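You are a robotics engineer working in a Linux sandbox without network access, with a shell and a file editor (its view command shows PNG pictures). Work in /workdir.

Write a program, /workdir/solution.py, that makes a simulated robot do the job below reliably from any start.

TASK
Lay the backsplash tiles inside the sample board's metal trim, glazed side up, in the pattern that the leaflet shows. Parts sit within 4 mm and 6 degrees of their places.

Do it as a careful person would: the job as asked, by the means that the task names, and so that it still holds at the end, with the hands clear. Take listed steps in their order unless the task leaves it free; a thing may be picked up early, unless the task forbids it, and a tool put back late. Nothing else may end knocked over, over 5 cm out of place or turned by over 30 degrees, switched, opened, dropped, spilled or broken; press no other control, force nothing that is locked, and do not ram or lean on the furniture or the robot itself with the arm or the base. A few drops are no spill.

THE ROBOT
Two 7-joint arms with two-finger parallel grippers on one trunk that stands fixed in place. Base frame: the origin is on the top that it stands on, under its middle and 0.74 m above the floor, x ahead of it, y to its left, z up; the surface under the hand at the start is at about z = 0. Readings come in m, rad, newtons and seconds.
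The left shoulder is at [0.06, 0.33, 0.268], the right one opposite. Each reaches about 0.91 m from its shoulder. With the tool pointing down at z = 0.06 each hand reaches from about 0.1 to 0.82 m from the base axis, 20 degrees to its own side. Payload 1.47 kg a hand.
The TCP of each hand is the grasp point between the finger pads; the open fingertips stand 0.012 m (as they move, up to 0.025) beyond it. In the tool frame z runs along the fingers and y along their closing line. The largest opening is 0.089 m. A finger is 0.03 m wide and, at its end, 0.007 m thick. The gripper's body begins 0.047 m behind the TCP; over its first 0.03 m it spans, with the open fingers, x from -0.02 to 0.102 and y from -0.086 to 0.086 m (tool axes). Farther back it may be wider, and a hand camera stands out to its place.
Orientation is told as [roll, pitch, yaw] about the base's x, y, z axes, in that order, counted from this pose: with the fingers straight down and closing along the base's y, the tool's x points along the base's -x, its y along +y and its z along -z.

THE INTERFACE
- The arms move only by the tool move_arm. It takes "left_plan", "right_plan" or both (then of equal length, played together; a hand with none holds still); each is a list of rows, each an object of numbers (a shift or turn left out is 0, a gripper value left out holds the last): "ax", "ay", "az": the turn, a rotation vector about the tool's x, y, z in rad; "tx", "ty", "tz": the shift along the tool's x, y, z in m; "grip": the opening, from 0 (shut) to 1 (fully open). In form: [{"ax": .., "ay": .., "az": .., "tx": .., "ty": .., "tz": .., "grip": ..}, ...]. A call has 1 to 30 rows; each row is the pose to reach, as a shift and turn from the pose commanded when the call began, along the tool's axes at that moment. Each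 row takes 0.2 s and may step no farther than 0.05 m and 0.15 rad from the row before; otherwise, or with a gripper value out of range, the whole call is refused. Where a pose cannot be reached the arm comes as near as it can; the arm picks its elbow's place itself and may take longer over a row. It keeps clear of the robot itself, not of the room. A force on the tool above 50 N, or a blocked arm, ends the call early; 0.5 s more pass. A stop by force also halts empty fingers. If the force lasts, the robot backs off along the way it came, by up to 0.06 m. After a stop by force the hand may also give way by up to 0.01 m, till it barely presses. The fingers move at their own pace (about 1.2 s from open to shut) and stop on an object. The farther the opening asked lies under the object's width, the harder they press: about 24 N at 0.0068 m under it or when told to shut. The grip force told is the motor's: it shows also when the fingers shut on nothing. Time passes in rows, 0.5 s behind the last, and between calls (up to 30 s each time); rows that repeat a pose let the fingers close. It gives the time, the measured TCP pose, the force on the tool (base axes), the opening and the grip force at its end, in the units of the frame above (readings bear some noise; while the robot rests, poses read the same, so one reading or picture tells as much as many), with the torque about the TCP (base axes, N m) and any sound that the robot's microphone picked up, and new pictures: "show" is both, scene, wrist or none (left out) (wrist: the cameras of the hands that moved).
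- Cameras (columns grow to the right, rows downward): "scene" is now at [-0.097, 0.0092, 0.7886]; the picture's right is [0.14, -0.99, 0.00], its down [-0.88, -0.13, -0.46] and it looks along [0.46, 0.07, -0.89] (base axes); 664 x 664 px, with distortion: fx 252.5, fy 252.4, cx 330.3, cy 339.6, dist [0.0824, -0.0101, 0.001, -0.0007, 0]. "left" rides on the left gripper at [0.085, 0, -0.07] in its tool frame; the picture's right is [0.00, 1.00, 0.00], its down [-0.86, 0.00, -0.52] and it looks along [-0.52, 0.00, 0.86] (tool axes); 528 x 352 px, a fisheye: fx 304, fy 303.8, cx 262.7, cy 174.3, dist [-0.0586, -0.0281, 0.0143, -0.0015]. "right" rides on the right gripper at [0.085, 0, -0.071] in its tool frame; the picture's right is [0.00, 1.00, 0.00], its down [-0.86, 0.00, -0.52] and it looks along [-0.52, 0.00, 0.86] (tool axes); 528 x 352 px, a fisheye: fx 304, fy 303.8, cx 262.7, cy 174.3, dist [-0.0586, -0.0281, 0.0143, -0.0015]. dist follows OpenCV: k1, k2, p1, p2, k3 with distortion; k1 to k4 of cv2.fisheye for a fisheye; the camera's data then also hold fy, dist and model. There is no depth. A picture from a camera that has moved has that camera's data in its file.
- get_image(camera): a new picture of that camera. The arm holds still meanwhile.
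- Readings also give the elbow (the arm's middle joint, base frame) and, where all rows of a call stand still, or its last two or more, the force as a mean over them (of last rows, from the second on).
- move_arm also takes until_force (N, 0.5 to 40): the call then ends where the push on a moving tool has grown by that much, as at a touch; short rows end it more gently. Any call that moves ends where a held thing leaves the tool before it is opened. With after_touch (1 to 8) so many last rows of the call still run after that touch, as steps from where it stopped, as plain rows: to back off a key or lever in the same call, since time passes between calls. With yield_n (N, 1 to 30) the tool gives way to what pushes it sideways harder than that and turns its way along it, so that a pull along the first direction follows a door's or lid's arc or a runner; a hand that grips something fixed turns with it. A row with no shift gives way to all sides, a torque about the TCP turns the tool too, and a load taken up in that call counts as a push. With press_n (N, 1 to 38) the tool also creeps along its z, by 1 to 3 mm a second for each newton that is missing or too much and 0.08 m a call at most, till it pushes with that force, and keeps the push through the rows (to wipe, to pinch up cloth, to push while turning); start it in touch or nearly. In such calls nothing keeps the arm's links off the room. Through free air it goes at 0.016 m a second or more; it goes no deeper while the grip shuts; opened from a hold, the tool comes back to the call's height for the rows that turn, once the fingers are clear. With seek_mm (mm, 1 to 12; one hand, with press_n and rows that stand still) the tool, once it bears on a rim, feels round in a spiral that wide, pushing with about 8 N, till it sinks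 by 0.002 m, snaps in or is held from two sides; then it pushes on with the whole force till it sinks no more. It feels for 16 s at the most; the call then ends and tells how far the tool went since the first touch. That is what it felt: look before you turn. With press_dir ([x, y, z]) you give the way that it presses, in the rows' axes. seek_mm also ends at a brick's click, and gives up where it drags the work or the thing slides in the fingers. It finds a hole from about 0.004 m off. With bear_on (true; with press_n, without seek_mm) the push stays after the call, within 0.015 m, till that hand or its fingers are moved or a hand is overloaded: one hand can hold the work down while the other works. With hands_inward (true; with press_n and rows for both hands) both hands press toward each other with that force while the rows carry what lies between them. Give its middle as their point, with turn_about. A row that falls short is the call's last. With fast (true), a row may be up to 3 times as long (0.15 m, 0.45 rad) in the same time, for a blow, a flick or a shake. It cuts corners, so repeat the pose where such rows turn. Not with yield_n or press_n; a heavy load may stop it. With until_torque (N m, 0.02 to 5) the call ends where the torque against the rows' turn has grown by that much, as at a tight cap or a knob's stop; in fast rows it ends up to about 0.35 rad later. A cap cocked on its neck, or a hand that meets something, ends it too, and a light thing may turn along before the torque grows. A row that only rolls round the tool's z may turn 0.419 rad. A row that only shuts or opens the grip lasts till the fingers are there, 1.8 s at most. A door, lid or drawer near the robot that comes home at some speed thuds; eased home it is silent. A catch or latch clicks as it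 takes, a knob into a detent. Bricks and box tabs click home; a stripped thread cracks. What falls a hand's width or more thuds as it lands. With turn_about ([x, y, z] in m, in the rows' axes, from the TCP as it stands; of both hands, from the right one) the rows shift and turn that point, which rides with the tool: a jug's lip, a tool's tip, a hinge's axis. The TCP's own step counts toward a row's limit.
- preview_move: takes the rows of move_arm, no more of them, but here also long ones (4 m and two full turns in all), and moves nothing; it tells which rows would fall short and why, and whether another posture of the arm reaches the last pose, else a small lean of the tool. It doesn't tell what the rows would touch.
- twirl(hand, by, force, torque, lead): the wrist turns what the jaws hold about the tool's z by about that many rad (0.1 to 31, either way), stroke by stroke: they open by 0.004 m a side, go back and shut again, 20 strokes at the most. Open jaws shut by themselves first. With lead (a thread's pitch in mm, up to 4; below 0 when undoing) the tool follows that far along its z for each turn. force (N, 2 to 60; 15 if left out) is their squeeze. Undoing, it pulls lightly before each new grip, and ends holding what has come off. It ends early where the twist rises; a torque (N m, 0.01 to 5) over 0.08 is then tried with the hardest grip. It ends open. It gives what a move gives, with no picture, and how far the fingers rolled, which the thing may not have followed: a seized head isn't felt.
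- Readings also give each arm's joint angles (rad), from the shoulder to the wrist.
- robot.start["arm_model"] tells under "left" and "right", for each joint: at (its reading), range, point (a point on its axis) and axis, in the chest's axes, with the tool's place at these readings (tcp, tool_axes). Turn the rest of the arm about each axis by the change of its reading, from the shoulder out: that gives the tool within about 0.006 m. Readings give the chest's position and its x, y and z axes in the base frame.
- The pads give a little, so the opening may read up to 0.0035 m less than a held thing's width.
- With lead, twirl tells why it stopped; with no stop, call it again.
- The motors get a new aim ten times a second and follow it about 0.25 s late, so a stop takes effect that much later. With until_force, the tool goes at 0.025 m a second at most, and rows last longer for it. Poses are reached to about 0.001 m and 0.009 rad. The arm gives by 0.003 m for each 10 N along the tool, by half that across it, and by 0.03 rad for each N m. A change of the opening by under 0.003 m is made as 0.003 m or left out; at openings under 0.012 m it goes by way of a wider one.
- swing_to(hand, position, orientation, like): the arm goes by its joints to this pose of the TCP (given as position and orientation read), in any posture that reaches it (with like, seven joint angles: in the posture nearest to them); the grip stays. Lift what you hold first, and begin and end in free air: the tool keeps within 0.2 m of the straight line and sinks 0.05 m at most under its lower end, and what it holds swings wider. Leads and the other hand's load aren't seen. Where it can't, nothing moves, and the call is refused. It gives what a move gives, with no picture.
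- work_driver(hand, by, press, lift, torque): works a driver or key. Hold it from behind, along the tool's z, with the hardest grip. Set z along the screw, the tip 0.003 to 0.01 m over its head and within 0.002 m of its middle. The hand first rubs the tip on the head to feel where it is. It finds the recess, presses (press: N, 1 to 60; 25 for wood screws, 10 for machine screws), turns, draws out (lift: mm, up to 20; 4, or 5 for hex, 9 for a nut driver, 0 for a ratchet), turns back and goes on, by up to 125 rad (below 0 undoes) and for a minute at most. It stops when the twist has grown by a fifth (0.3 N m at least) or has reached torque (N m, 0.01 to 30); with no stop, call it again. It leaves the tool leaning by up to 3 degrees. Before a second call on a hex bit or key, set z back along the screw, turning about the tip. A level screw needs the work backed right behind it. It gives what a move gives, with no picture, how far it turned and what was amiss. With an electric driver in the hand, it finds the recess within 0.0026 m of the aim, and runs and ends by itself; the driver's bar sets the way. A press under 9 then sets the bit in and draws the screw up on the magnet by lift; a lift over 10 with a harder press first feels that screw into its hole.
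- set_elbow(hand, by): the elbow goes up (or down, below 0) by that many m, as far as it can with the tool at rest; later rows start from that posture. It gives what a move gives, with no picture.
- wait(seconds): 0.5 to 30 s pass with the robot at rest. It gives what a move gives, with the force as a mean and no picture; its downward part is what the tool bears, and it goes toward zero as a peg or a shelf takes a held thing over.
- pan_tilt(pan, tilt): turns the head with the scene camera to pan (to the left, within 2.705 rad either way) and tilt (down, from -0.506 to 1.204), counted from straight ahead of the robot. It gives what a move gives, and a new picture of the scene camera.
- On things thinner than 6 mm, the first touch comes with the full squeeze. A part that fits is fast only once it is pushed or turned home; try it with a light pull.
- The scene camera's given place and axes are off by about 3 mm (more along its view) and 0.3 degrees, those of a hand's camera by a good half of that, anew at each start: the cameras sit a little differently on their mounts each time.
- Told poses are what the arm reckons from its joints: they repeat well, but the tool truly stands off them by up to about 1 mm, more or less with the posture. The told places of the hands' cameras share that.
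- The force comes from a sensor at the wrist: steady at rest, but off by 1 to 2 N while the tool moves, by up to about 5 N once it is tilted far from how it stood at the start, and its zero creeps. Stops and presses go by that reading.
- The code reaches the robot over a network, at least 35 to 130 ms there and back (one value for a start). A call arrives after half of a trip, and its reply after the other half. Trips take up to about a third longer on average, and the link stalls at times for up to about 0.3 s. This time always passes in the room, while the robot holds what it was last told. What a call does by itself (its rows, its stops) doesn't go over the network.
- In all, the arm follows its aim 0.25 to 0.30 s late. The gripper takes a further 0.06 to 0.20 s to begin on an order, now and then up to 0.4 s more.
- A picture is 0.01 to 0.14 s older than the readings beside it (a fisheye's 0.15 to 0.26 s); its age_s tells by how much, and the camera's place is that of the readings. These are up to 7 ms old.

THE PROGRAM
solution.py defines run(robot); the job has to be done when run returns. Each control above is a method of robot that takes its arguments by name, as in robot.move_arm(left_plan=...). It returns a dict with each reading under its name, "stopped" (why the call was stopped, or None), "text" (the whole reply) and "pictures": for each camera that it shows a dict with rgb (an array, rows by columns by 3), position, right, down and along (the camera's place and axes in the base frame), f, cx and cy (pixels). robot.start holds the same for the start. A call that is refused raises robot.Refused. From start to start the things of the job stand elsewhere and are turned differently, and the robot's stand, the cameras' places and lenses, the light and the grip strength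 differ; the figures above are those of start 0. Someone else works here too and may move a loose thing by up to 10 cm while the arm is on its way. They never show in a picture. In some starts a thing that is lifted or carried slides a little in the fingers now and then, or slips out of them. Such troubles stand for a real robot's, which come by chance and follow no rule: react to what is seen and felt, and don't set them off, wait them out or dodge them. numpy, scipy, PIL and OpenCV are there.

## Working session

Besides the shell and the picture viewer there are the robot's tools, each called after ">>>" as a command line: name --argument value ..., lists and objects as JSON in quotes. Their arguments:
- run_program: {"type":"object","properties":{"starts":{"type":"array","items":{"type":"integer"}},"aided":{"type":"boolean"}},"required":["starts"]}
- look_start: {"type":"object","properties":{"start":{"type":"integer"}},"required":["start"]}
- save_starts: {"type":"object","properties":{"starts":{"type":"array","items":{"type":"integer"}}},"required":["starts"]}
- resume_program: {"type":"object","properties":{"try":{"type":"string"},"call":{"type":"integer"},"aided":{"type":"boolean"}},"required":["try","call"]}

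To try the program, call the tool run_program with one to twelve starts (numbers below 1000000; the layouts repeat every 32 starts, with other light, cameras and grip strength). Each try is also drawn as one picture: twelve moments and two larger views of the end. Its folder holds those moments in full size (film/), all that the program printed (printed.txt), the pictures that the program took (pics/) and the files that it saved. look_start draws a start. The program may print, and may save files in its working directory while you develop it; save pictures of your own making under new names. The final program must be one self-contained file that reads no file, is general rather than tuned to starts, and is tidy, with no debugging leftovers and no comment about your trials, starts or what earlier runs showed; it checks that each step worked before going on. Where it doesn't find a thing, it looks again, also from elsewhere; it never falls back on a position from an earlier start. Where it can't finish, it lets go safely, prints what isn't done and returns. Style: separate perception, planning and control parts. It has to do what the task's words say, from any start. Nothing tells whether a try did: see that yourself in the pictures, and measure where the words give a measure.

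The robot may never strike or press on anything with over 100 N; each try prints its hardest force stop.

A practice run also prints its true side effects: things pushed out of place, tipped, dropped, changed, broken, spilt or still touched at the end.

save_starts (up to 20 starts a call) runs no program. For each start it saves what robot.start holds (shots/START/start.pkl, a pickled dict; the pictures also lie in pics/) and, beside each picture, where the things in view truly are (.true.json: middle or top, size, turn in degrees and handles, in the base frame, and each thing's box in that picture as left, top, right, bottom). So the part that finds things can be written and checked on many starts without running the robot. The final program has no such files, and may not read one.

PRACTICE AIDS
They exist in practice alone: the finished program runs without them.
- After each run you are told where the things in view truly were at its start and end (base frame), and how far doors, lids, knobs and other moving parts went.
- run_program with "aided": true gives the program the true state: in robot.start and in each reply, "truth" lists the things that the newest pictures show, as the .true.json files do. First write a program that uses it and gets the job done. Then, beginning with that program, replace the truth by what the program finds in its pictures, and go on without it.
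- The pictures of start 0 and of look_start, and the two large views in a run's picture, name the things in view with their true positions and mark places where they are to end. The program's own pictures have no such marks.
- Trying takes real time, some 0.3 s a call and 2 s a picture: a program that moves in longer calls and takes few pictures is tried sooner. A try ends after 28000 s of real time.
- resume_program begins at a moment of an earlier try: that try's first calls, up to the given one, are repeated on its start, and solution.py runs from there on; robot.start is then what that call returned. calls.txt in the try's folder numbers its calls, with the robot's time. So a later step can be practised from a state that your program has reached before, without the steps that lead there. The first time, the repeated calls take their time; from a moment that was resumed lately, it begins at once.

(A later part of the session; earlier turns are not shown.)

>>> run_program --starts '[119,102,96,98,99,100,101,103,104,105,106,109]'

```text
start 119: the program ran to its end; ended at 563 s after 396 calls; force stops 0; side effects: none; picture: runs/025_start119/film.png
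truly, at the start (base frame, m): tile sample board middle [0.349, -0.1, 0.015], turned -90.0 degrees; angled tile middle [0.077, -0.13, 0.006], turned -25.0 degrees; angled tile middle [0.514, 0.279, 0.006], turned 20.0 degrees; liner tile middle [0.16, -0.49, 0.006], turned 5.0 degrees; mini subway tile middle [0.395, 0.132, 0.006], turned -103.0 degrees; mini subway tile middle [0.431, -0.562, 0.006], turned -46.0 degrees; flower tile middle [0.507, -0.037, 0.006], turned 78.0 degrees; mini subway tile middle [0.517, 0.125, 0.006], turned 168.0 degrees; mini subway tile middle [0.298, -0.351, 0.006], turned -44.0 degrees; liner tile middle [0.38, 0.29, 0.006], turned 80.0 degrees; angled tile middle [0.501, -0.363, 0.006], turned -35.0 degrees; angled tile middle [0.228, 0.268, 0.006], turned 90.0 degrees; leaflet middle [0.677, -0.1, 0.133], turned -90.0 degrees
truly, at the end (base frame, m): tile sample board middle [0.349, -0.1, 0.015], turned -90.0 degrees; angled tile middle [0.329, 0.025, 0.026], turned -90.0 degrees; angled tile middle [0.381, 0.025, 0.026], turned 91.0 degrees; liner tile middle [0.355, -0.187, 0.026], turned -90.0 degrees; mini subway tile middle [0.38, -0.049, 0.026], turned -90.0 degrees; mini subway tile middle [0.33, -0.149, 0.026], turned 90.0 degrees; flower tile middle [0.354, -0.099, 0.026], turned 90.0 degrees; mini subway tile middle [0.304, -0.073, 0.026], turned -180.0 degrees; mini subway tile middle [0.406, -0.123, 0.026], turned 0.0 degrees; liner tile middle [0.354, -0.011, 0.026], turned 90.0 degrees; angled tile middle [0.33, -0.225, 0.026], turned -90.0 degrees; angled tile middle [0.381, -0.225, 0.026], turned 90.0 degrees
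All tiles are laid.
{'carry': 18, 'drag': 0, 'turn_over': 0, 'topple': 0, 'set_down': 0, 'lose': 7, 'review': 0, 'check_board': 1, 'feels_laid': 0} blocked 1 stops 15

start 102: the program ran to its end; ended at 676 s after 438 calls; force stops 0; side effects: none; picture: runs/025_start102/film.png
truly, at the start (base frame, m): tile sample board middle [0.279, 0.124, 0.015], turned 91.0 degrees; angled tile middle [0.275, -0.155, 0.006], turned 154.0 degrees; angled tile middle [0.601, 0.38, 0.006], turned -67.0 degrees; liner tile middle [0.419, -0.385, 0.006], turned 114.0 degrees; mini subway tile middle [0.22, 0.345, 0.006], turned -91.0 degrees; mini subway tile middle [0.326, -0.27, 0.006], turned 73.0 degrees; flower tile middle [0.494, 0.136, 0.006], turned -100.0 degrees; mini subway tile middle [0.477, 0.245, 0.006], turned -81.0 degrees; mini subway tile middle [0.492, -0.112, 0.006], turned -86.0 degrees; liner tile middle [0.408, 0.569, 0.006], turned 149.0 degrees; angled tile middle [0.627, -0.241, 0.006], turned -76.0 degrees; angled tile middle [0.146, 0.48, 0.006], turned -130.0 degrees; leaflet middle [0.675, 0.031, 0.133], turned -91.0 degrees
truly, at the end (base frame, m): tile sample board middle [0.279, 0.124, 0.015], turned 91.0 degrees; angled tile middle [0.301, -0.002, 0.026], turned 91.0 degrees; angled tile middle [0.249, -0.002, 0.026], turned -89.0 degrees; liner tile middle [0.275, 0.035, 0.026], turned -89.0 degrees; mini subway tile middle [0.298, 0.172, 0.026], turned -89.0 degrees; mini subway tile middle [0.324, 0.098, 0.026], turned -179.0 degrees; flower tile middle [0.274, 0.122, 0.026], turned -90.0 degrees; mini subway tile middle [0.222, 0.146, 0.026], turned -179.0 degrees; mini subway tile middle [0.248, 0.072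, 0.026], turned -90.0 degrees; liner tile middle [0.273, 0.21, 0.026], turned 91.0 degrees; angled tile middle [0.298, 0.25, 0.026], turned 91.0 degrees; angled tile middle [0.248, 0.249, 0.026], turned -89.0 degrees
All tiles are laid.
{'carry': 18, 'drag': 4, 'turn_over': 0, 'topple': 0, 'set_down': 1, 'lose': 6, 'review': 0, 'check_board': 1, 'feels_laid': 0} blocked 0 stops 27

start 96: the program ran to its end; ended at 642 s after 454 calls; force stops 1, the hardest at 50 N; side effects: none; picture: runs/025_start96/film.png
truly, at the start (base frame, m): tile sample board middle [0.276, 0.047, 0.015], turned 178.0 degrees; angled tile middle [0.375, -0.184, 0.006], turned -20.0 degrees; angled tile middle [0.535, 0.438, 0.006], turned -91.0 degrees; liner tile middle [0.264, -0.367, 0.006], turned -92.0 degrees; mini subway tile middle [0.232, 0.308, 0.006], turned -126.0 degrees; mini subway tile middle [0.243, -0.222, 0.006], turned -87.0 degrees; flower tile middle [0.516, 0.342, 0.006], turned -92.0 degrees; mini subway tile middle [0.408, 0.296, 0.006], turned 129.0 degrees; mini subway tile middle [0.481, -0.161, 0.006], turned 26.0 degrees; liner tile middle [0.439, 0.557, 0.006], turned -136.0 degrees; angled tile middle [0.444, -0.333, 0.006], turned -36.0 degrees; angled tile middle [0.17, 0.431, 0.006], turned -72.0 degrees; leaflet middle [0.667, 0.072, 0.133], turned -90.0 degrees
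truly, at the end (base frame, m): tile sample board middle [0.276, 0.047, 0.015], turned 178.0 degrees; angled tile middle [0.402, 0.064, 0.026], turned 178.0 degrees; angled tile middle [0.151, 0.071, 0.026], turned 178.0 degrees; liner tile middle [0.365, 0.04, 0.026], turned -2.0 degrees; mini subway tile middle [0.228, 0.068, 0.026], turned 178.0 degrees; mini subway tile middle [0.25, -0.009, 0.026], turned -92.0 degrees; flower tile middle [0.276, 0.042, 0.026], turned 178.0 degrees; mini subway tile middle [0.304, 0.092, 0.026], turned 88.0 degrees; mini subway tile middle [0.326, 0.016, 0.026], turned -1.0 degrees; liner tile middle [0.19, 0.043, 0.026], turned 178.0 degrees; angled tile middle [0.401, 0.013, 0.026], turned -1.0 degrees; angled tile middle [0.15, 0.019, 0.026], turned -2.0 degrees
All tiles are laid.
{'carry': 20, 'drag': 2, 'turn_over': 0, 'topple': 0, 'set_down': 1, 'lose': 8, 'review': 0, 'check_board': 2, 'feels_laid': 0} blocked 1 stops 25

start 98: the program ran to its end; ended at 643 s after 437 calls; force stops 0; side effects: none; picture: runs/025_start98/film.png
truly, at the start (base frame, m): tile sample board middle [0.324, 0.109, 0.015], turned -94.0 degrees; angled tile middle [0.254, -0.185, 0.006], turned -61.0 degrees; angled tile middle [0.472, 0.446, 0.006], turned -103.0 degrees; liner tile middle [0.441, -0.348, 0.006], turned 33.0 degrees; mini subway tile middle [0.325, 0.378, 0.006], turned -110.0 degrees; mini subway tile middle [0.261, -0.347, 0.006], turned 23.0 degrees; flower tile middle [0.524, 0.054, 0.006], turned 126.0 degrees; mini subway tile middle [0.484, 0.355, 0.006], turned -97.0 degrees; mini subway tile middle [0.423, -0.122, 0.006], turned 87.0 degrees; liner tile middle [0.478, 0.572, 0.006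], turned -60.0 degrees; angled tile middle [0.566, -0.225, 0.006], turned -64.0 degrees; angled tile middle [0.153, 0.494, 0.006], turned -26.0 degrees; leaflet middle [0.681, 0.07, 0.133], turned -89.0 degrees
truly, at the end (base frame, m): tile sample board middle [0.324, 0.109, 0.015], turned -94.0 degrees; angled tile middle [0.313, 0.236, 0.026], turned -93.0 degrees; angled tile middle [0.365, 0.233, 0.026], turned 86.0 degrees; liner tile middle [0.324, 0.023, 0.026], turned 86.0 degrees; mini subway tile middle [0.281, 0.138, 0.026], turned 176.0 degrees; mini subway tile middle [0.302, 0.062, 0.026], turned 86.0 degrees; flower tile middle [0.329, 0.11, 0.026], turned 87.0 degrees; mini subway tile middle [0.359, 0.159, 0.026], turned 86.0 degrees; mini subway tile middle [0.379, 0.082, 0.026], turned 176.0 degrees; liner tile middle [0.335, 0.197, 0.026], turned -94.0 degrees; angled tile middle [0.296, -0.015, 0.026], turned -94.0 degrees; angled tile middle [0.348, -0.018, 0.026], turned 87.0 degrees
All tiles are laid.
{'carry': 18, 'drag': 1, 'turn_over': 0, 'topple': 0, 'set_down': 1, 'lose': 6, 'review': 0, 'check_board': 2, 'feels_laid': 0} blocked 3 stops 21

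start 99: the program ran to its end; ended at 612 s after 406 calls; force stops 0; side effects: none; picture: runs/025_start99/film.png
truly, at the start (base frame, m): tile sample board middle [0.349, 0.0, 0.015], turned -90.0 degrees; angled tile middle [0.112, -0.175, 0.006], turned -53.0 degrees; angled tile middle [0.407, 0.278, 0.006], turned 149.0 degrees; liner tile middle [0.359, -0.381, 0.006], turned 87.0 degrees; mini subway tile middle [0.491, 0.516, 0.006], turned 50.0 degrees; mini subway tile middle [0.356, -0.301, 0.006], turned -78.0 degrees; flower tile middle [0.518, 0.01, 0.006], turned 6.0 degrees; mini subway tile middle [0.516, 0.184, 0.006], turned -29.0 degrees; mini subway tile middle [0.357, -0.222, 0.006], turned 95.0 degrees; liner tile middle [0.368, 0.425, 0.006], turned 35.0 degrees; angled tile middle [0.489, -0.273, 0.006], turned 179.0 degrees; angled tile middle [0.215, 0.266, 0.006], turned -5.0 degrees; leaflet middle [0.679, -0.02, 0.133], turned -90.0 degrees
truly, at the end (base frame, m): tile sample board middle [0.349, 0.0, 0.015], turned -90.0 degrees; angled tile middle [0.381, -0.126, 0.026], turned 90.0 degrees; angled tile middle [0.38, 0.126, 0.026], turned 90.0 degrees; liner tile middle [0.354, 0.088, 0.026], turned 90.0 degrees; mini subway tile middle [0.33, -0.049, 0.026], turned -90.0 degrees; mini subway tile middle [0.304, 0.027, 0.026], turned 0.0 degrees; flower tile middle [0.354, 0.002, 0.026], turned 0.0 degrees; mini subway tile middle [0.381, 0.051, 0.026], turned -90.0 degrees; mini subway tile middle [0.406, -0.023, 0.026], turned 180.0 degrees; liner tile middle [0.356, -0.086, 0.026], turned -90.0 degrees; angled tile middle [0.329, -0.125, 0.026], turned -90.0 degrees; angled tile middle [0.329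, 0.125, 0.026], turned -90.0 degrees
All tiles are laid.
{'carry': 16, 'drag': 3, 'turn_over': 0, 'topple': 0, 'set_down': 0, 'lose': 6, 'review': 0, 'check_board': 1, 'feels_laid': 0} blocked 0 stops 24

start 100: the program ran to its end; ended at 637 s after 453 calls; force stops 1, the hardest at 50 N; side effects: none; picture: runs/025_start100/film.png
truly, at the start (base frame, m): tile sample board middle [0.352, -0.064, 0.015], turned 172.0 degrees; angled tile middle [0.313, -0.257, 0.006], turned -89.0 degrees; angled tile middle [0.502, 0.476, 0.006], turned -159.0 degrees; liner tile middle [0.407, -0.465, 0.006], turned 48.0 degrees; mini subway tile middle [0.363, 0.276, 0.006], turned -121.0 degrees; mini subway tile middle [0.227, -0.339, 0.006], turned 67.0 degrees; flower tile middle [0.501, 0.115, 0.006], turned 112.0 degrees; mini subway tile middle [0.594, 0.293, 0.006], turned 136.0 degrees; mini subway tile middle [0.473, -0.239, 0.006], turned -98.0 degrees; liner tile middle [0.185, 0.253, 0.006], turned 57.0 degrees; angled tile middle [0.485, -0.326, 0.006], turned 94.0 degrees; angled tile middle [0.342, 0.135, 0.006], turned 143.0 degrees; leaflet middle [0.669, -0.043, 0.133], turned -93.0 degrees
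truly, at the end (base frame, m): tile sample board middle [0.352, -0.064, 0.015], turned 172.0 degrees; angled tile middle [0.224, -0.076, 0.026], turned -8.0 degrees; angled tile middle [0.231, -0.026, 0.026], turned 172.0 degrees; liner tile middle [0.439, -0.083, 0.026], turned 172.0 degrees; mini subway tile middle [0.385, -0.024, 0.026], turned -98.0 degrees; mini subway tile middle [0.307, -0.039, 0.026], turned -8.0 degrees; flower tile middle [0.353, -0.07, 0.026], turned 81.0 degrees; mini subway tile middle [0.321, -0.116, 0.026], turned 81.0 degrees; mini subway tile middle [0.4, -0.103, 0.026], turned -8.0 degrees; liner tile middle [0.267, -0.057, 0.026], turned -8.0 degrees; angled tile middle [0.473, -0.113, 0.026], turned -8.0 degrees; angled tile middle [0.48, -0.062, 0.026], turned 172.0 degrees
All tiles are laid.
{'carry': 18, 'drag': 1, 'turn_over': 1, 'topple': 0, 'set_down': 1, 'lose': 7, 'review': 0, 'check_board': 1, 'feels_laid': 0} blocked 4 stops 21

start 101: the program ran to its end; ended at 565 s after 389 calls; force stops 0; side effects: none; picture: runs/025_start101/film.png
truly, at the start (base frame, m): tile sample board middle [0.299, 0.046, 0.015], turned 27.0 degrees; angled tile middle [0.332, -0.238, 0.006], turned 178.0 degrees; angled tile middle [0.449, 0.4, 0.006], turned -87.0 degrees; liner tile middle [0.293, -0.368, 0.006], turned -50.0 degrees; mini subway tile middle [0.261, 0.291, 0.006], turned -66.0 degrees; mini subway tile middle [0.544, -0.417, 0.006], turned 52.0 degrees; flower tile middle [0.557, 0.318, 0.006], turned 132.0 degrees; mini subway tile middle [0.434, 0.293, 0.006], turned -85.0 degrees; mini subway tile middle [0.431, -0.2, 0.006], turned -90.0 degrees; liner tile middle [0.411, 0.502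, 0.006], turned 78.0 degrees; angled tile middle [0.556, -0.235, 0.006], turned -125.0 degrees; angled tile middle [0.3, 0.416, 0.006], turned -91.0 degrees; leaflet middle [0.638, 0.049, 0.133], turned -88.0 degrees
truly, at the end (base frame, m): tile sample board middle [0.299, 0.046, 0.015], turned 27.0 degrees; angled tile middle [0.197, -0.029, 0.026], turned 27.0 degrees; angled tile middle [0.173, 0.016, 0.026], turned -153.0 degrees; liner tile middle [0.217, 0.01, 0.026], turned 27.0 degrees; mini subway tile middle [0.351, 0.052, 0.026], turned -152.0 degrees; mini subway tile middle [0.295, -0.006, 0.026], turned 117.0 degrees; flower tile middle [0.296, 0.05, 0.026], turned 27.0 degrees; mini subway tile middle [0.293, 0.107, 0.026], turned -63.0 degrees; mini subway tile middle [0.238, 0.051, 0.026], turned 28.0 degrees; liner tile middle [0.373, 0.091, 0.026], turned 27.0 degrees; angled tile middle [0.42, 0.086, 0.026], turned 27.0 degrees; angled tile middle [0.396, 0.132, 0.026], turned -153.0 degrees
All tiles are laid.
{'carry': 16, 'drag': 1, 'turn_over': 0, 'topple': 0, 'set_down': 0, 'lose': 5, 'review': 0, 'check_board': 1, 'feels_laid': 0} blocked 2 stops 17

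start 103: the program ran to its end; ended at 626 s after 401 calls; force stops 0; side effects: none; picture: runs/025_start103/film.png
truly, at the start (base frame, m): tile sample board middle [0.324, 0.003, 0.015], turned -94.0 degrees; angled tile middle [0.257, -0.251, 0.006], turned 136.0 degrees; angled tile middle [0.532, 0.37, 0.006], turned -108.0 degrees; liner tile middle [0.455, -0.51, 0.006], turned -160.0 degrees; mini subway tile middle [0.373, 0.304, 0.006], turned 95.0 degrees; mini subway tile middle [0.371, -0.28, 0.006], turned -157.0 degrees; flower tile middle [0.507, 0.107, 0.006], turned 139.0 degrees; mini subway tile middle [0.51, 0.228, 0.006], turned -173.0 degrees; mini subway tile middle [0.514, -0.073, 0.006], turned 22.0 degrees; liner tile middle [0.389, 0.527, 0.006], turned -114.0 degrees; angled tile middle [0.497, -0.332, 0.006], turned 150.0 degrees; angled tile middle [0.243, 0.262, 0.006], turned -83.0 degrees; leaflet middle [0.679, -0.055, 0.133], turned -89.0 degrees
truly, at the end (base frame, m): tile sample board middle [0.324, 0.003, 0.015], turned -94.0 degrees; angled tile middle [0.313, 0.13, 0.026], turned -94.0 degrees; angled tile middle [0.295, -0.121, 0.026], turned -94.0 degrees; liner tile middle [0.336, 0.091, 0.026], turned 86.0 degrees; mini subway tile middle [0.379, -0.025, 0.026], turned -4.0 degrees; mini subway tile middle [0.282, 0.032, 0.026], turned 176.0 degrees; flower tile middle [0.33, 0.005, 0.026], turned 86.0 degrees; mini subway tile middle [0.301, -0.044, 0.026], turned 85.0 degrees; mini subway tile middle [0.359, 0.053, 0.026], turned 86.0 degrees; liner tile middle [0.323, -0.083, 0.026], turned 86.0 degrees; angled tile middle [0.363, 0.126, 0.026], turned 86.0 degrees; angled tile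 middle [0.347, -0.124, 0.026], turned 85.0 degrees
All tiles are laid.
{'carry': 19, 'drag': 0, 'turn_over': 0, 'topple': 0, 'set_down': 0, 'lose': 7, 'review': 0, 'check_board': 1, 'feels_laid': 1} blocked 0 stops 14

start 104: the program ran to its end; ended at 642 s after 444 calls; force stops 0; side effects: none; picture: runs/025_start104/film.png
truly, at the start (base frame, m): tile sample board middle [0.297, -0.046, 0.015], turned -179.0 degrees; angled tile middle [0.32, -0.328, 0.006], turned 127.0 degrees; angled tile middle [0.503, 0.414, 0.006], turned 36.0 degrees; liner tile middle [0.425, -0.551, 0.006], turned 82.0 degrees; mini subway tile middle [0.595, 0.163, 0.006], turned -82.0 degrees; mini subway tile middle [0.165, -0.45, 0.006], turned -143.0 degrees; flower tile middle [0.296, 0.135, 0.006], turned -37.0 degrees; mini subway tile middle [0.474, 0.162, 0.006], turned -4.0 degrees; mini subway tile middle [0.503, -0.321, 0.006], turned 80.0 degrees; liner tile middle [0.577, 0.284, 0.006], turned 105.0 degrees; angled tile middle [0.52, -0.431, 0.006], turned -77.0 degrees; angled tile middle [0.222, 0.28, 0.006], turned 124.0 degrees; leaflet middle [0.679, -0.12, 0.133], turned -90.0 degrees
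truly, at the end (base frame, m): tile sample board middle [0.297, -0.046, 0.015], turned -179.0 degrees; angled tile middle [0.423, -0.023, 0.026], turned -179.0 degrees; angled tile middle [0.172, -0.029, 0.026], turned -179.0 degrees; liner tile middle [0.387, -0.049, 0.026], turned -179.0 degrees; mini subway tile middle [0.274, -0.103, 0.026], turned -89.0 degrees; mini subway tile middle [0.248, -0.028, 0.026], turned 1.0 degrees; flower tile middle [0.298, -0.052, 0.026], turned -89.0 degrees; mini subway tile middle [0.324, -0.001, 0.026], turned -89.0 degrees; mini subway tile middle [0.35, -0.076, 0.026], turned -179.0 degrees; liner tile middle [0.212, -0.054, 0.026], turned 0.0 degrees; angled tile middle [0.424, -0.075, 0.026], turned 1.0 degrees; angled tile middle [0.174, -0.08, 0.026], turned 1.0 degrees
All tiles are laid.
{'carry': 17, 'drag': 2, 'turn_over': 0, 'topple': 0, 'set_down': 0, 'lose': 5, 'review': 0, 'check_board': 1, 'feels_laid': 0} blocked 1 stops 21

start 105: the program ran to its end; ended at 679 s after 442 calls; force stops 0; side effects: none; picture: runs/025_start105/film.png
truly, at the start (base frame, m): tile sample board middle [0.349, 0.0, 0.015], turned -90.0 degrees; angled tile middle [0.166, -0.185, 0.006], turned 126.0 degrees; angled tile middle [0.064, 0.121, 0.006], turned 156.0 degrees; liner tile middle [0.457, -0.347, 0.006], turned -2.0 degrees; mini subway tile middle [0.609, 0.287, 0.006], turned 100.0 degrees; mini subway tile middle [0.228, -0.348, 0.006], turned -84.0 degrees; flower tile middle [0.52, 0.038, 0.006], turned -115.0 degrees; mini subway tile middle [0.411, 0.242, 0.006], turned 80.0 degrees; mini subway tile middle [0.421, -0.22, 0.006], turned -85.0 degrees; liner tile middle [0.417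, 0.457, 0.006], turned -111.0 degrees; angled tile middle [0.555, -0.354, 0.006], turned -132.0 degrees; angled tile middle [0.243, 0.334, 0.006], turned -53.0 degrees; leaflet middle [0.665, -0.046, 0.133], turned -90.0 degrees
truly, at the end (base frame, m): tile sample board middle [0.349, 0.0, 0.015], turned -90.0 degrees; angled tile middle [0.329, 0.125, 0.026], turned -90.0 degrees; angled tile middle [0.329, -0.126, 0.026], turned -90.0 degrees; liner tile middle [0.355, -0.086, 0.026], turned 90.0 degrees; mini subway tile middle [0.304, 0.026, 0.026], turned 0.0 degrees; mini subway tile middle [0.331, -0.049, 0.026], turned -90.0 degrees; flower tile middle [0.354, 0.002, 0.026], turned -90.0 degrees; mini subway tile middle [0.381, 0.051, 0.026], turned 90.0 degrees; mini subway tile middle [0.406, -0.024, 0.026], turned 0.0 degrees; liner tile middle [0.355, 0.088, 0.026], turned -90.0 degrees; angled tile middle [0.381, 0.126, 0.026], turned 90.0 degrees; angled tile middle [0.381, -0.126, 0.026], turned 90.0 degrees
All tiles are laid.
{'carry': 18, 'drag': 1, 'turn_over': 1, 'topple': 0, 'set_down': 1, 'lose': 6, 'review': 0, 'check_board': 1, 'feels_laid': 0} blocked 1 stops 20

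start 106: the program ran to its end; ended at 794 s after 534 calls; force stops 0; side effects: none; picture: runs/025_start106/film.png
truly, at the start (base frame, m): tile sample board middle [0.367, 0.114, 0.015], turned -94.0 degrees; angled tile middle [0.132, -0.041, 0.006], turned -96.0 degrees; angled tile middle [0.362, 0.629, 0.006], turned -94.0 degrees; liner tile middle [0.318, -0.342, 0.006], turned -56.0 degrees; mini subway tile middle [0.168, 0.412, 0.006], turned -4.0 degrees; mini subway tile middle [0.157, -0.225, 0.006], turned 22.0 degrees; flower tile middle [0.534, 0.079, 0.006], turned -68.0 degrees; mini subway tile middle [0.51, 0.361, 0.006], turned -94.0 degrees; mini subway tile middle [0.435, -0.166, 0.006], turned 68.0 degrees; liner tile middle [0.528, 0.464, 0.006], turned 49.0 degrees; angled tile middle [0.621, -0.27, 0.006], turned 33.0 degrees; angled tile middle [0.334, 0.438, 0.006], turned -73.0 degrees; leaflet middle [0.679, 0.08, 0.133], turned -90.0 degrees
truly, at the end (base frame, m): tile sample board middle [0.367, 0.114, 0.015], turned -93.0 degrees; angled tile middle [0.355, 0.24, 0.026], turned -94.0 degrees; angled tile middle [0.407, 0.237, 0.026], turned 86.0 degrees; liner tile middle [0.367, 0.028, 0.026], turned -93.0 degrees; mini subway tile middle [0.346, 0.066, 0.026], turned -93.0 degrees; mini subway tile middle [0.423, 0.087, 0.026], turned -3.0 degrees; flower tile middle [0.374, 0.114, 0.026], turned -94.0 degrees; mini subway tile middle [0.402, 0.162, 0.026], turned -94.0 degrees; mini subway tile middle [0.324, 0.143, 0.026], turned 177.0 degrees; liner tile middle [0.379, 0.202, 0.026], turned 87.0 degrees; angled tile middle [0.339, -0.01, 0.026], turned -94.0 degrees; angled tile middle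 [0.391, -0.014, 0.026], turned 87.0 degrees
All tiles are laid.
{'carry': 22, 'drag': 5, 'turn_over': 0, 'topple': 0, 'set_down': 0, 'lose': 5, 'review': 5, 'check_board': 1, 'feels_laid': 0} blocked 0 stops 36

start 109: the program ran to its end; ended at 555 s after 396 calls; force stops 0; side effects: none; picture: runs/025_start109/film.png
truly, at the start (base frame, m): tile sample board middle [0.374, -0.067, 0.015], turned -2.0 degrees; angled tile middle [0.222, -0.405, 0.006], turned 88.0 degrees; angled tile middle [0.528, 0.271, 0.006], turned -75.0 degrees; liner tile middle [0.437, -0.461, 0.006], turned 64.0 degrees; mini subway tile middle [0.336, 0.162, 0.006], turned -92.0 degrees; mini subway tile middle [0.268, -0.259, 0.006], turned -129.0 degrees; flower tile middle [0.312, 0.237, 0.006], turned 81.0 degrees; mini subway tile middle [0.54, 0.188, 0.006], turned -85.0 degrees; mini subway tile middle [0.506, -0.317, 0.006], turned -173.0 degrees; liner tile middle [0.486, 0.459, 0.006], turned -147.0 degrees; angled tile middle [0.382, -0.307, 0.006], turned 7.0 degrees; angled tile middle [0.289, 0.324, 0.006], turned 77.0 degrees; leaflet middle [0.678, -0.073, 0.133], turned -91.0 degrees
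truly, at the end (base frame, m): tile sample board middle [0.374, -0.067, 0.015], turned -2.0 degrees; angled tile middle [0.501, -0.041, 0.026], turned 178.0 degrees; angled tile middle [0.499, -0.092, 0.026], turned -2.0 degrees; liner tile middle [0.286, -0.057, 0.026], turned 178.0 degrees; mini subway tile middle [0.4, -0.011, 0.026], turned -92.0 degrees; mini subway tile middle [0.346, -0.111, 0.026], turned -92.0 degrees; flower tile middle [0.373, -0.062, 0.026], turned 88.0 degrees; mini subway tile middle [0.422, -0.086, 0.026], turned 178.0 degrees; mini subway tile middle [0.324, -0.033, 0.026], turned 178.0 degrees; liner tile middle [0.459, -0.065, 0.026], turned 178.0 degrees; angled tile middle [0.25, -0.03, 0.026], turned 178.0 degrees; angled tile middle [0.248, -0.081, 0.026], turned -2.0 degrees
All tiles are laid.
{'carry': 16, 'drag': 1, 'turn_over': 0, 'topple': 0, 'set_down': 0, 'lose': 5, 'review': 0, 'check_board': 1, 'feels_laid': 0} blocked 3 stops 19
```

```bash
cd /workdir; cat > dev/kp.sh <<'E'
#!/bin/bash
# kp.sh NN: keep the runs of try NN and the sources
cd /workdir; mkdir -p keep/r$1 keep/dev_r$1; cp dev/p[0-9]*.py keep/dev_r$1/; for d in runs/0$1_start*; do cp -r $d keep/r$1/${d##*start}; done; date
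E
cat > dev/tv.sh <<'E'
#!/bin/bash
# tv.sh rNN/start : compact trace
grep -v -E 'set_elbow|swing_to|-> \.$|settle|refit_board|  peek|  search|  lose|neighbour|-> True|-> False' /workdir/keep/$1/trace.txt | sed -E 's/stopped in row [0-9]+ \((left|right) hand\): the force on the tool changed.*got/touch/; s/; the commanded pose is now the measured one//; s/ T \[[^]]*\]//' | cut -c1-${2:-180}
E
chmod +x dev/*.sh; dev/kp.sh 25; ls keep/r25/96 | head; for s in 96 100; do dev/tv.sh r25/$s 260 | grep -B9 -A3 -E 'stop: .*(50|over|above|blocked)[^0-9]' | grep -B9 -A3 -E 'stop: stopped' | head -40; echo; done
```

```text
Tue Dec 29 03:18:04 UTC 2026
calls.txt
film
film.png
log.json
pics
printed.txt
solution.py
start.pkl
trace.txt
calibrate left
 gauge_height left
  #10 stop: touch [0.2787, 0.0391, 0.0447] F [-0.2, 0.4, -0.1] w 0.0 []
 #13 picture left t 21.1
 #15 picture left t 24.4
 #17 picture left t 27.8
 calibrate_hand  -> Fit(275.2 41.9 0.0 | 178.28 t0.0) mount [0.1 0.4 1.7][ 0.1  0.  -0. ] q0.72
calibrate right
 gauge_height right
  #20 stop: stopped in row 10 (right hand): the force on the tool passed its limit at 50 N (the readings are from after the stop) [0.2758, 0.0426, 0.0445] F [-0.7, -0.2, 2.3] w 0.0 []
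 #22 picture right t 46.0
 #24 picture right t 49.4
 #26 picture right t 52.7

#7 picture right t 8.8
find_board  -> (354.6 -70.9 0.0 | 171.68 t0.0)
find_leaflet  -> (581.9 -41.5 0.0 | -93.48 t0.0)
find_table  -> [[-0.06  -0.615]
 [ 0.78  -0.615]
 [ 0.78   0.615]
 [-0.06   0.615]]
calibrate left
 gauge_height left
  #11 stop: stopped in row 10 (left hand): the force on the tool passed its limit at 50 N (the readings are from after the stop) [0.3542, -0.0714, 0.0443] F [-0.3, 0.5, 1.1] w 0.0 []
 #13 picture left t 21.0
 #15 picture left t 24.2
 #17 picture left t 27.4
```

```bash
cd /workdir; ls; wc -l dev/p[0-9]*.py
```

```text
dev
keep
pics
runs
shots
solution.py
start0
   318 dev/p1_model.py
   309 dev/p2a_core.py
   282 dev/p2b_find.py
    83 dev/p2c_close.py
   221 dev/p3a_paths.py
   367 dev/p3b_steps.py
   162 dev/p4a_arm.py
   558 dev/p4b_job.py
  2300 total
```

```bash
cd /workdir; cat dev/p4a_arm.py
```

```text
# ----------------------------------------------------------------------------
# Control: one arm
# ----------------------------------------------------------------------------


class Link:
    """The connection to the robot, with the newest readings."""

    def __init__(self, robot):
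        self.robot = robot
        self.readings = dict(robot.start)

    def call(self, name, **arguments):
        reply = getattr(self.robot, name)(**arguments)
        if "left_position" in reply or "right_position" in reply:
            self.readings.update(reply)
        return reply

    def picture(self, camera):
        return self.call("get_image", camera=camera)["pictures"][camera]


class Arm:
    ROW_KEYS = ("tx", "ty", "tz", "ax", "ay", "az")
    ROW_TURN = 0.135

    def __init__(self, link, name):
        self.link, self.name = link, name
        self.chain = Chain(link.readings["arm_model"][name], link.readings["chest position"])
        self.mount = np.eye(4)
        self.height_error = np.zeros(3)

    def reading(self, what):
        return self.link.readings[f"{self.name}_{what}"]

    @property
    def pose(self):
        turn = Rotation.from_euler("xyz", self.reading("orientation")).as_matrix()
        return frame(self.reading("position") - self.height_error, turn @ TOOL_DOWN)

    @property
    def opening(self):
        return self.reading("grip_width")

    @property
    def bones(self):
        return self.chain.bones(self.reading("joint angles"))

    @property
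    def is_twisted(self):
        """Whether the shoulder is turning over, so that the elbow can't be raised any more."""
        return abs(self.reading("joint angles")[2]) > 1.3

    @property
    def touches_laid_face(self):
        """Whether the shut fingertips stand as high as the face of a tile that lies flat on the board."""
        return -0.005 < lowest_fingertip(self.pose, 0.0) - LAID_TOP < 0.002

    def picture(self):
        picture = self.link.picture(self.name)
        return dict(picture, position=picture["position"] - self.height_error)

    def _rows(self, start, poses, opening):
        rows, last = [], np.zeros(3)
        for pose in poses:
            turn = turn_between(start, pose)
            axis = turn / (np.linalg.norm(turn) + 1e-12)
            last = turn + axis * 2 * np.pi * np.round((last - turn) @ axis / (2 * np.pi))
            rows.append(dict(zip(self.ROW_KEYS, map(float, [*apply(inverse(start), pose[:3, 3]), *last]))))
        return rows if opening is None else [dict(row, grip=min(1.0, opening / FULL_OPENING)) for row in rows]

    def _send(self, poses, opening=None, **options):
        return self.link.call("move_arm", **{f"{self.name}_plan": self._rows(self.pose, poses, opening)}, **options)

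    def can_follow(self, legs, opening):
        start = hand_pose(self.pose[:3, 3], heading_and_lean(self.pose)[0]) if tilt_of(self.pose) < 0.03 else self.pose
        rows = self._rows(start, divide(start, legs, 0.2, 1.0), opening)
        try:
            reply = self.link.call("preview_move", **{f"{self.name}_plan": rows})
        except self.link.robot.Refused:
            return False
        return "every row is in reach" in reply["text"]

    def _rows_till_astray(self, poses, wall):
        """After how many of these poses the arm has to be straightened, if its drifting elbow could reach the wall."""
        if self.chain.base[1] + self.chain.upper_arm < wall - ELBOW_CLEARANCE + 0.02:
            return len(poses)
        path = [self.pose, *poses]
        for count, angles in enumerate(self.chain.postures(self.reading("joint angles"), path)):
            swivel, twist = abs(self.chain.swivel(angles)), abs(angles[2])
            near_wall = self.chain.bones(angles)[4, 1] > wall - ELBOW_CLEARANCE
            crossing = np.abs(path[count + 1] - path[count])[:2].max() > 0.002
            if count and crossing and (swivel * twist > 0.1 or twist > 0.7 or near_wall and swivel > 0.1):
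                return count
        return len(poses)

    def follow(self, legs, step=0.04, opening=None, wall=np.inf, **options):
        """Moves along the legs of a path, with a short rest after each. Tells why it stopped, or None."""
        poses = divide(self.pose, legs, step, self.ROW_TURN, rest="until_force" not in options)
        while poses:
            poses = divide(self.pose, [poses[:1]], 0.049, 0.149) + poses[1:]
            count = self._rows_till_astray(poses[:30], wall)
            batch, poses = poses[:count], poses[count:]
            stopped = self._send(batch, opening, **options)["stopped"]
            if stopped:
                return stopped
            if np.linalg.norm(self.pose[:3, 3] - batch[-1][:3, 3]) > 0.012:
                return "fell short"
            if poses and count < 30:
                self.straighten()
        return None

    def go(self, pose, **options):
        return self.follow([[pose]], **options)

    def settle(self, pose, tolerance=0.0004, tries=5):
        """Works off the joints' play with small corrections, unless something holds against them."""
        force = np.array(self.reading("wrist_force"))
        for _ in range(tries):
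            error = inverse(self.pose) @ pose
            turn = np.abs(turn_between(self.pose, pose)) * [0.03, 0.04, 0.07]
            pushing = np.linalg.norm(self.reading("wrist_force") - force) > 3.5
            if pushing or max(np.abs(error[:3, 3]).max(), turn.max()) < tolerance:
                break
            self._send(divide(self.pose, [[pose]], 0.005, 0.05))

    def rub(self, goal):
        """Moves to a pose with the fingertips pressed down, in stages that each change the lean only a little."""
        for stage in divide(self.pose, [[goal]], 0.1, 0.07):
            start = self.pose
            end = shifted(stage, (0, 0, start[2, 3] - stage[2, 3]))
            poses = [start, *divide(start, [[end]], 0.006, 0.03, rest=True)]
            if self._send(poses, press_n=6, press_dir=(-start[2, :3]).tolist())["stopped"]:
                break

    def feel_round(self):
        """Rubs in a small spiral until what the fingertips press on sinks."""
        self.link.call("move_arm", **{f"{self.name}_plan": [{}] * 3}, press_n=6, seek_mm=4)

    def raise_elbow(self):
        if abs(self.chain.swivel(self.reading("joint angles"))) > 0.3:
            self.link.call("set_elbow", hand=self.name, by=0.4)

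    def straighten(self):
        """Swings back into the plain posture on the spot, unless the arm is far from that or tightly folded."""
        angles = self.reading("joint angles")
        nearly_plain = abs(angles[2] * self.chain.swivel(angles)) < 0.2 and not self.is_twisted
        if nearly_plain and abs(angles[3]) < 2.7 and tilt_of(self.pose) < 0.05:
            with suppress(self.link.robot.Refused):
                self.swing(self.pose)
        self.raise_elbow()

    def grip(self, opening):
        self.link.call("move_arm", **{f"{self.name}_plan": [{"grip": min(1.0, opening / FULL_OPENING)}]})

    def swing(self, pose):
        """Goes to a pose by the joints, in the plain elbow-up posture."""
        orientation = Rotation.from_matrix(pose[:3, :3] @ TOOL_DOWN).as_euler("xyz")
        self.link.call("swing_to", hand=self.name, position=(pose[:3, 3] + self.height_error).tolist(),
                       orientation=orientation.tolist(), like=self.chain.plain_posture(pose))
```

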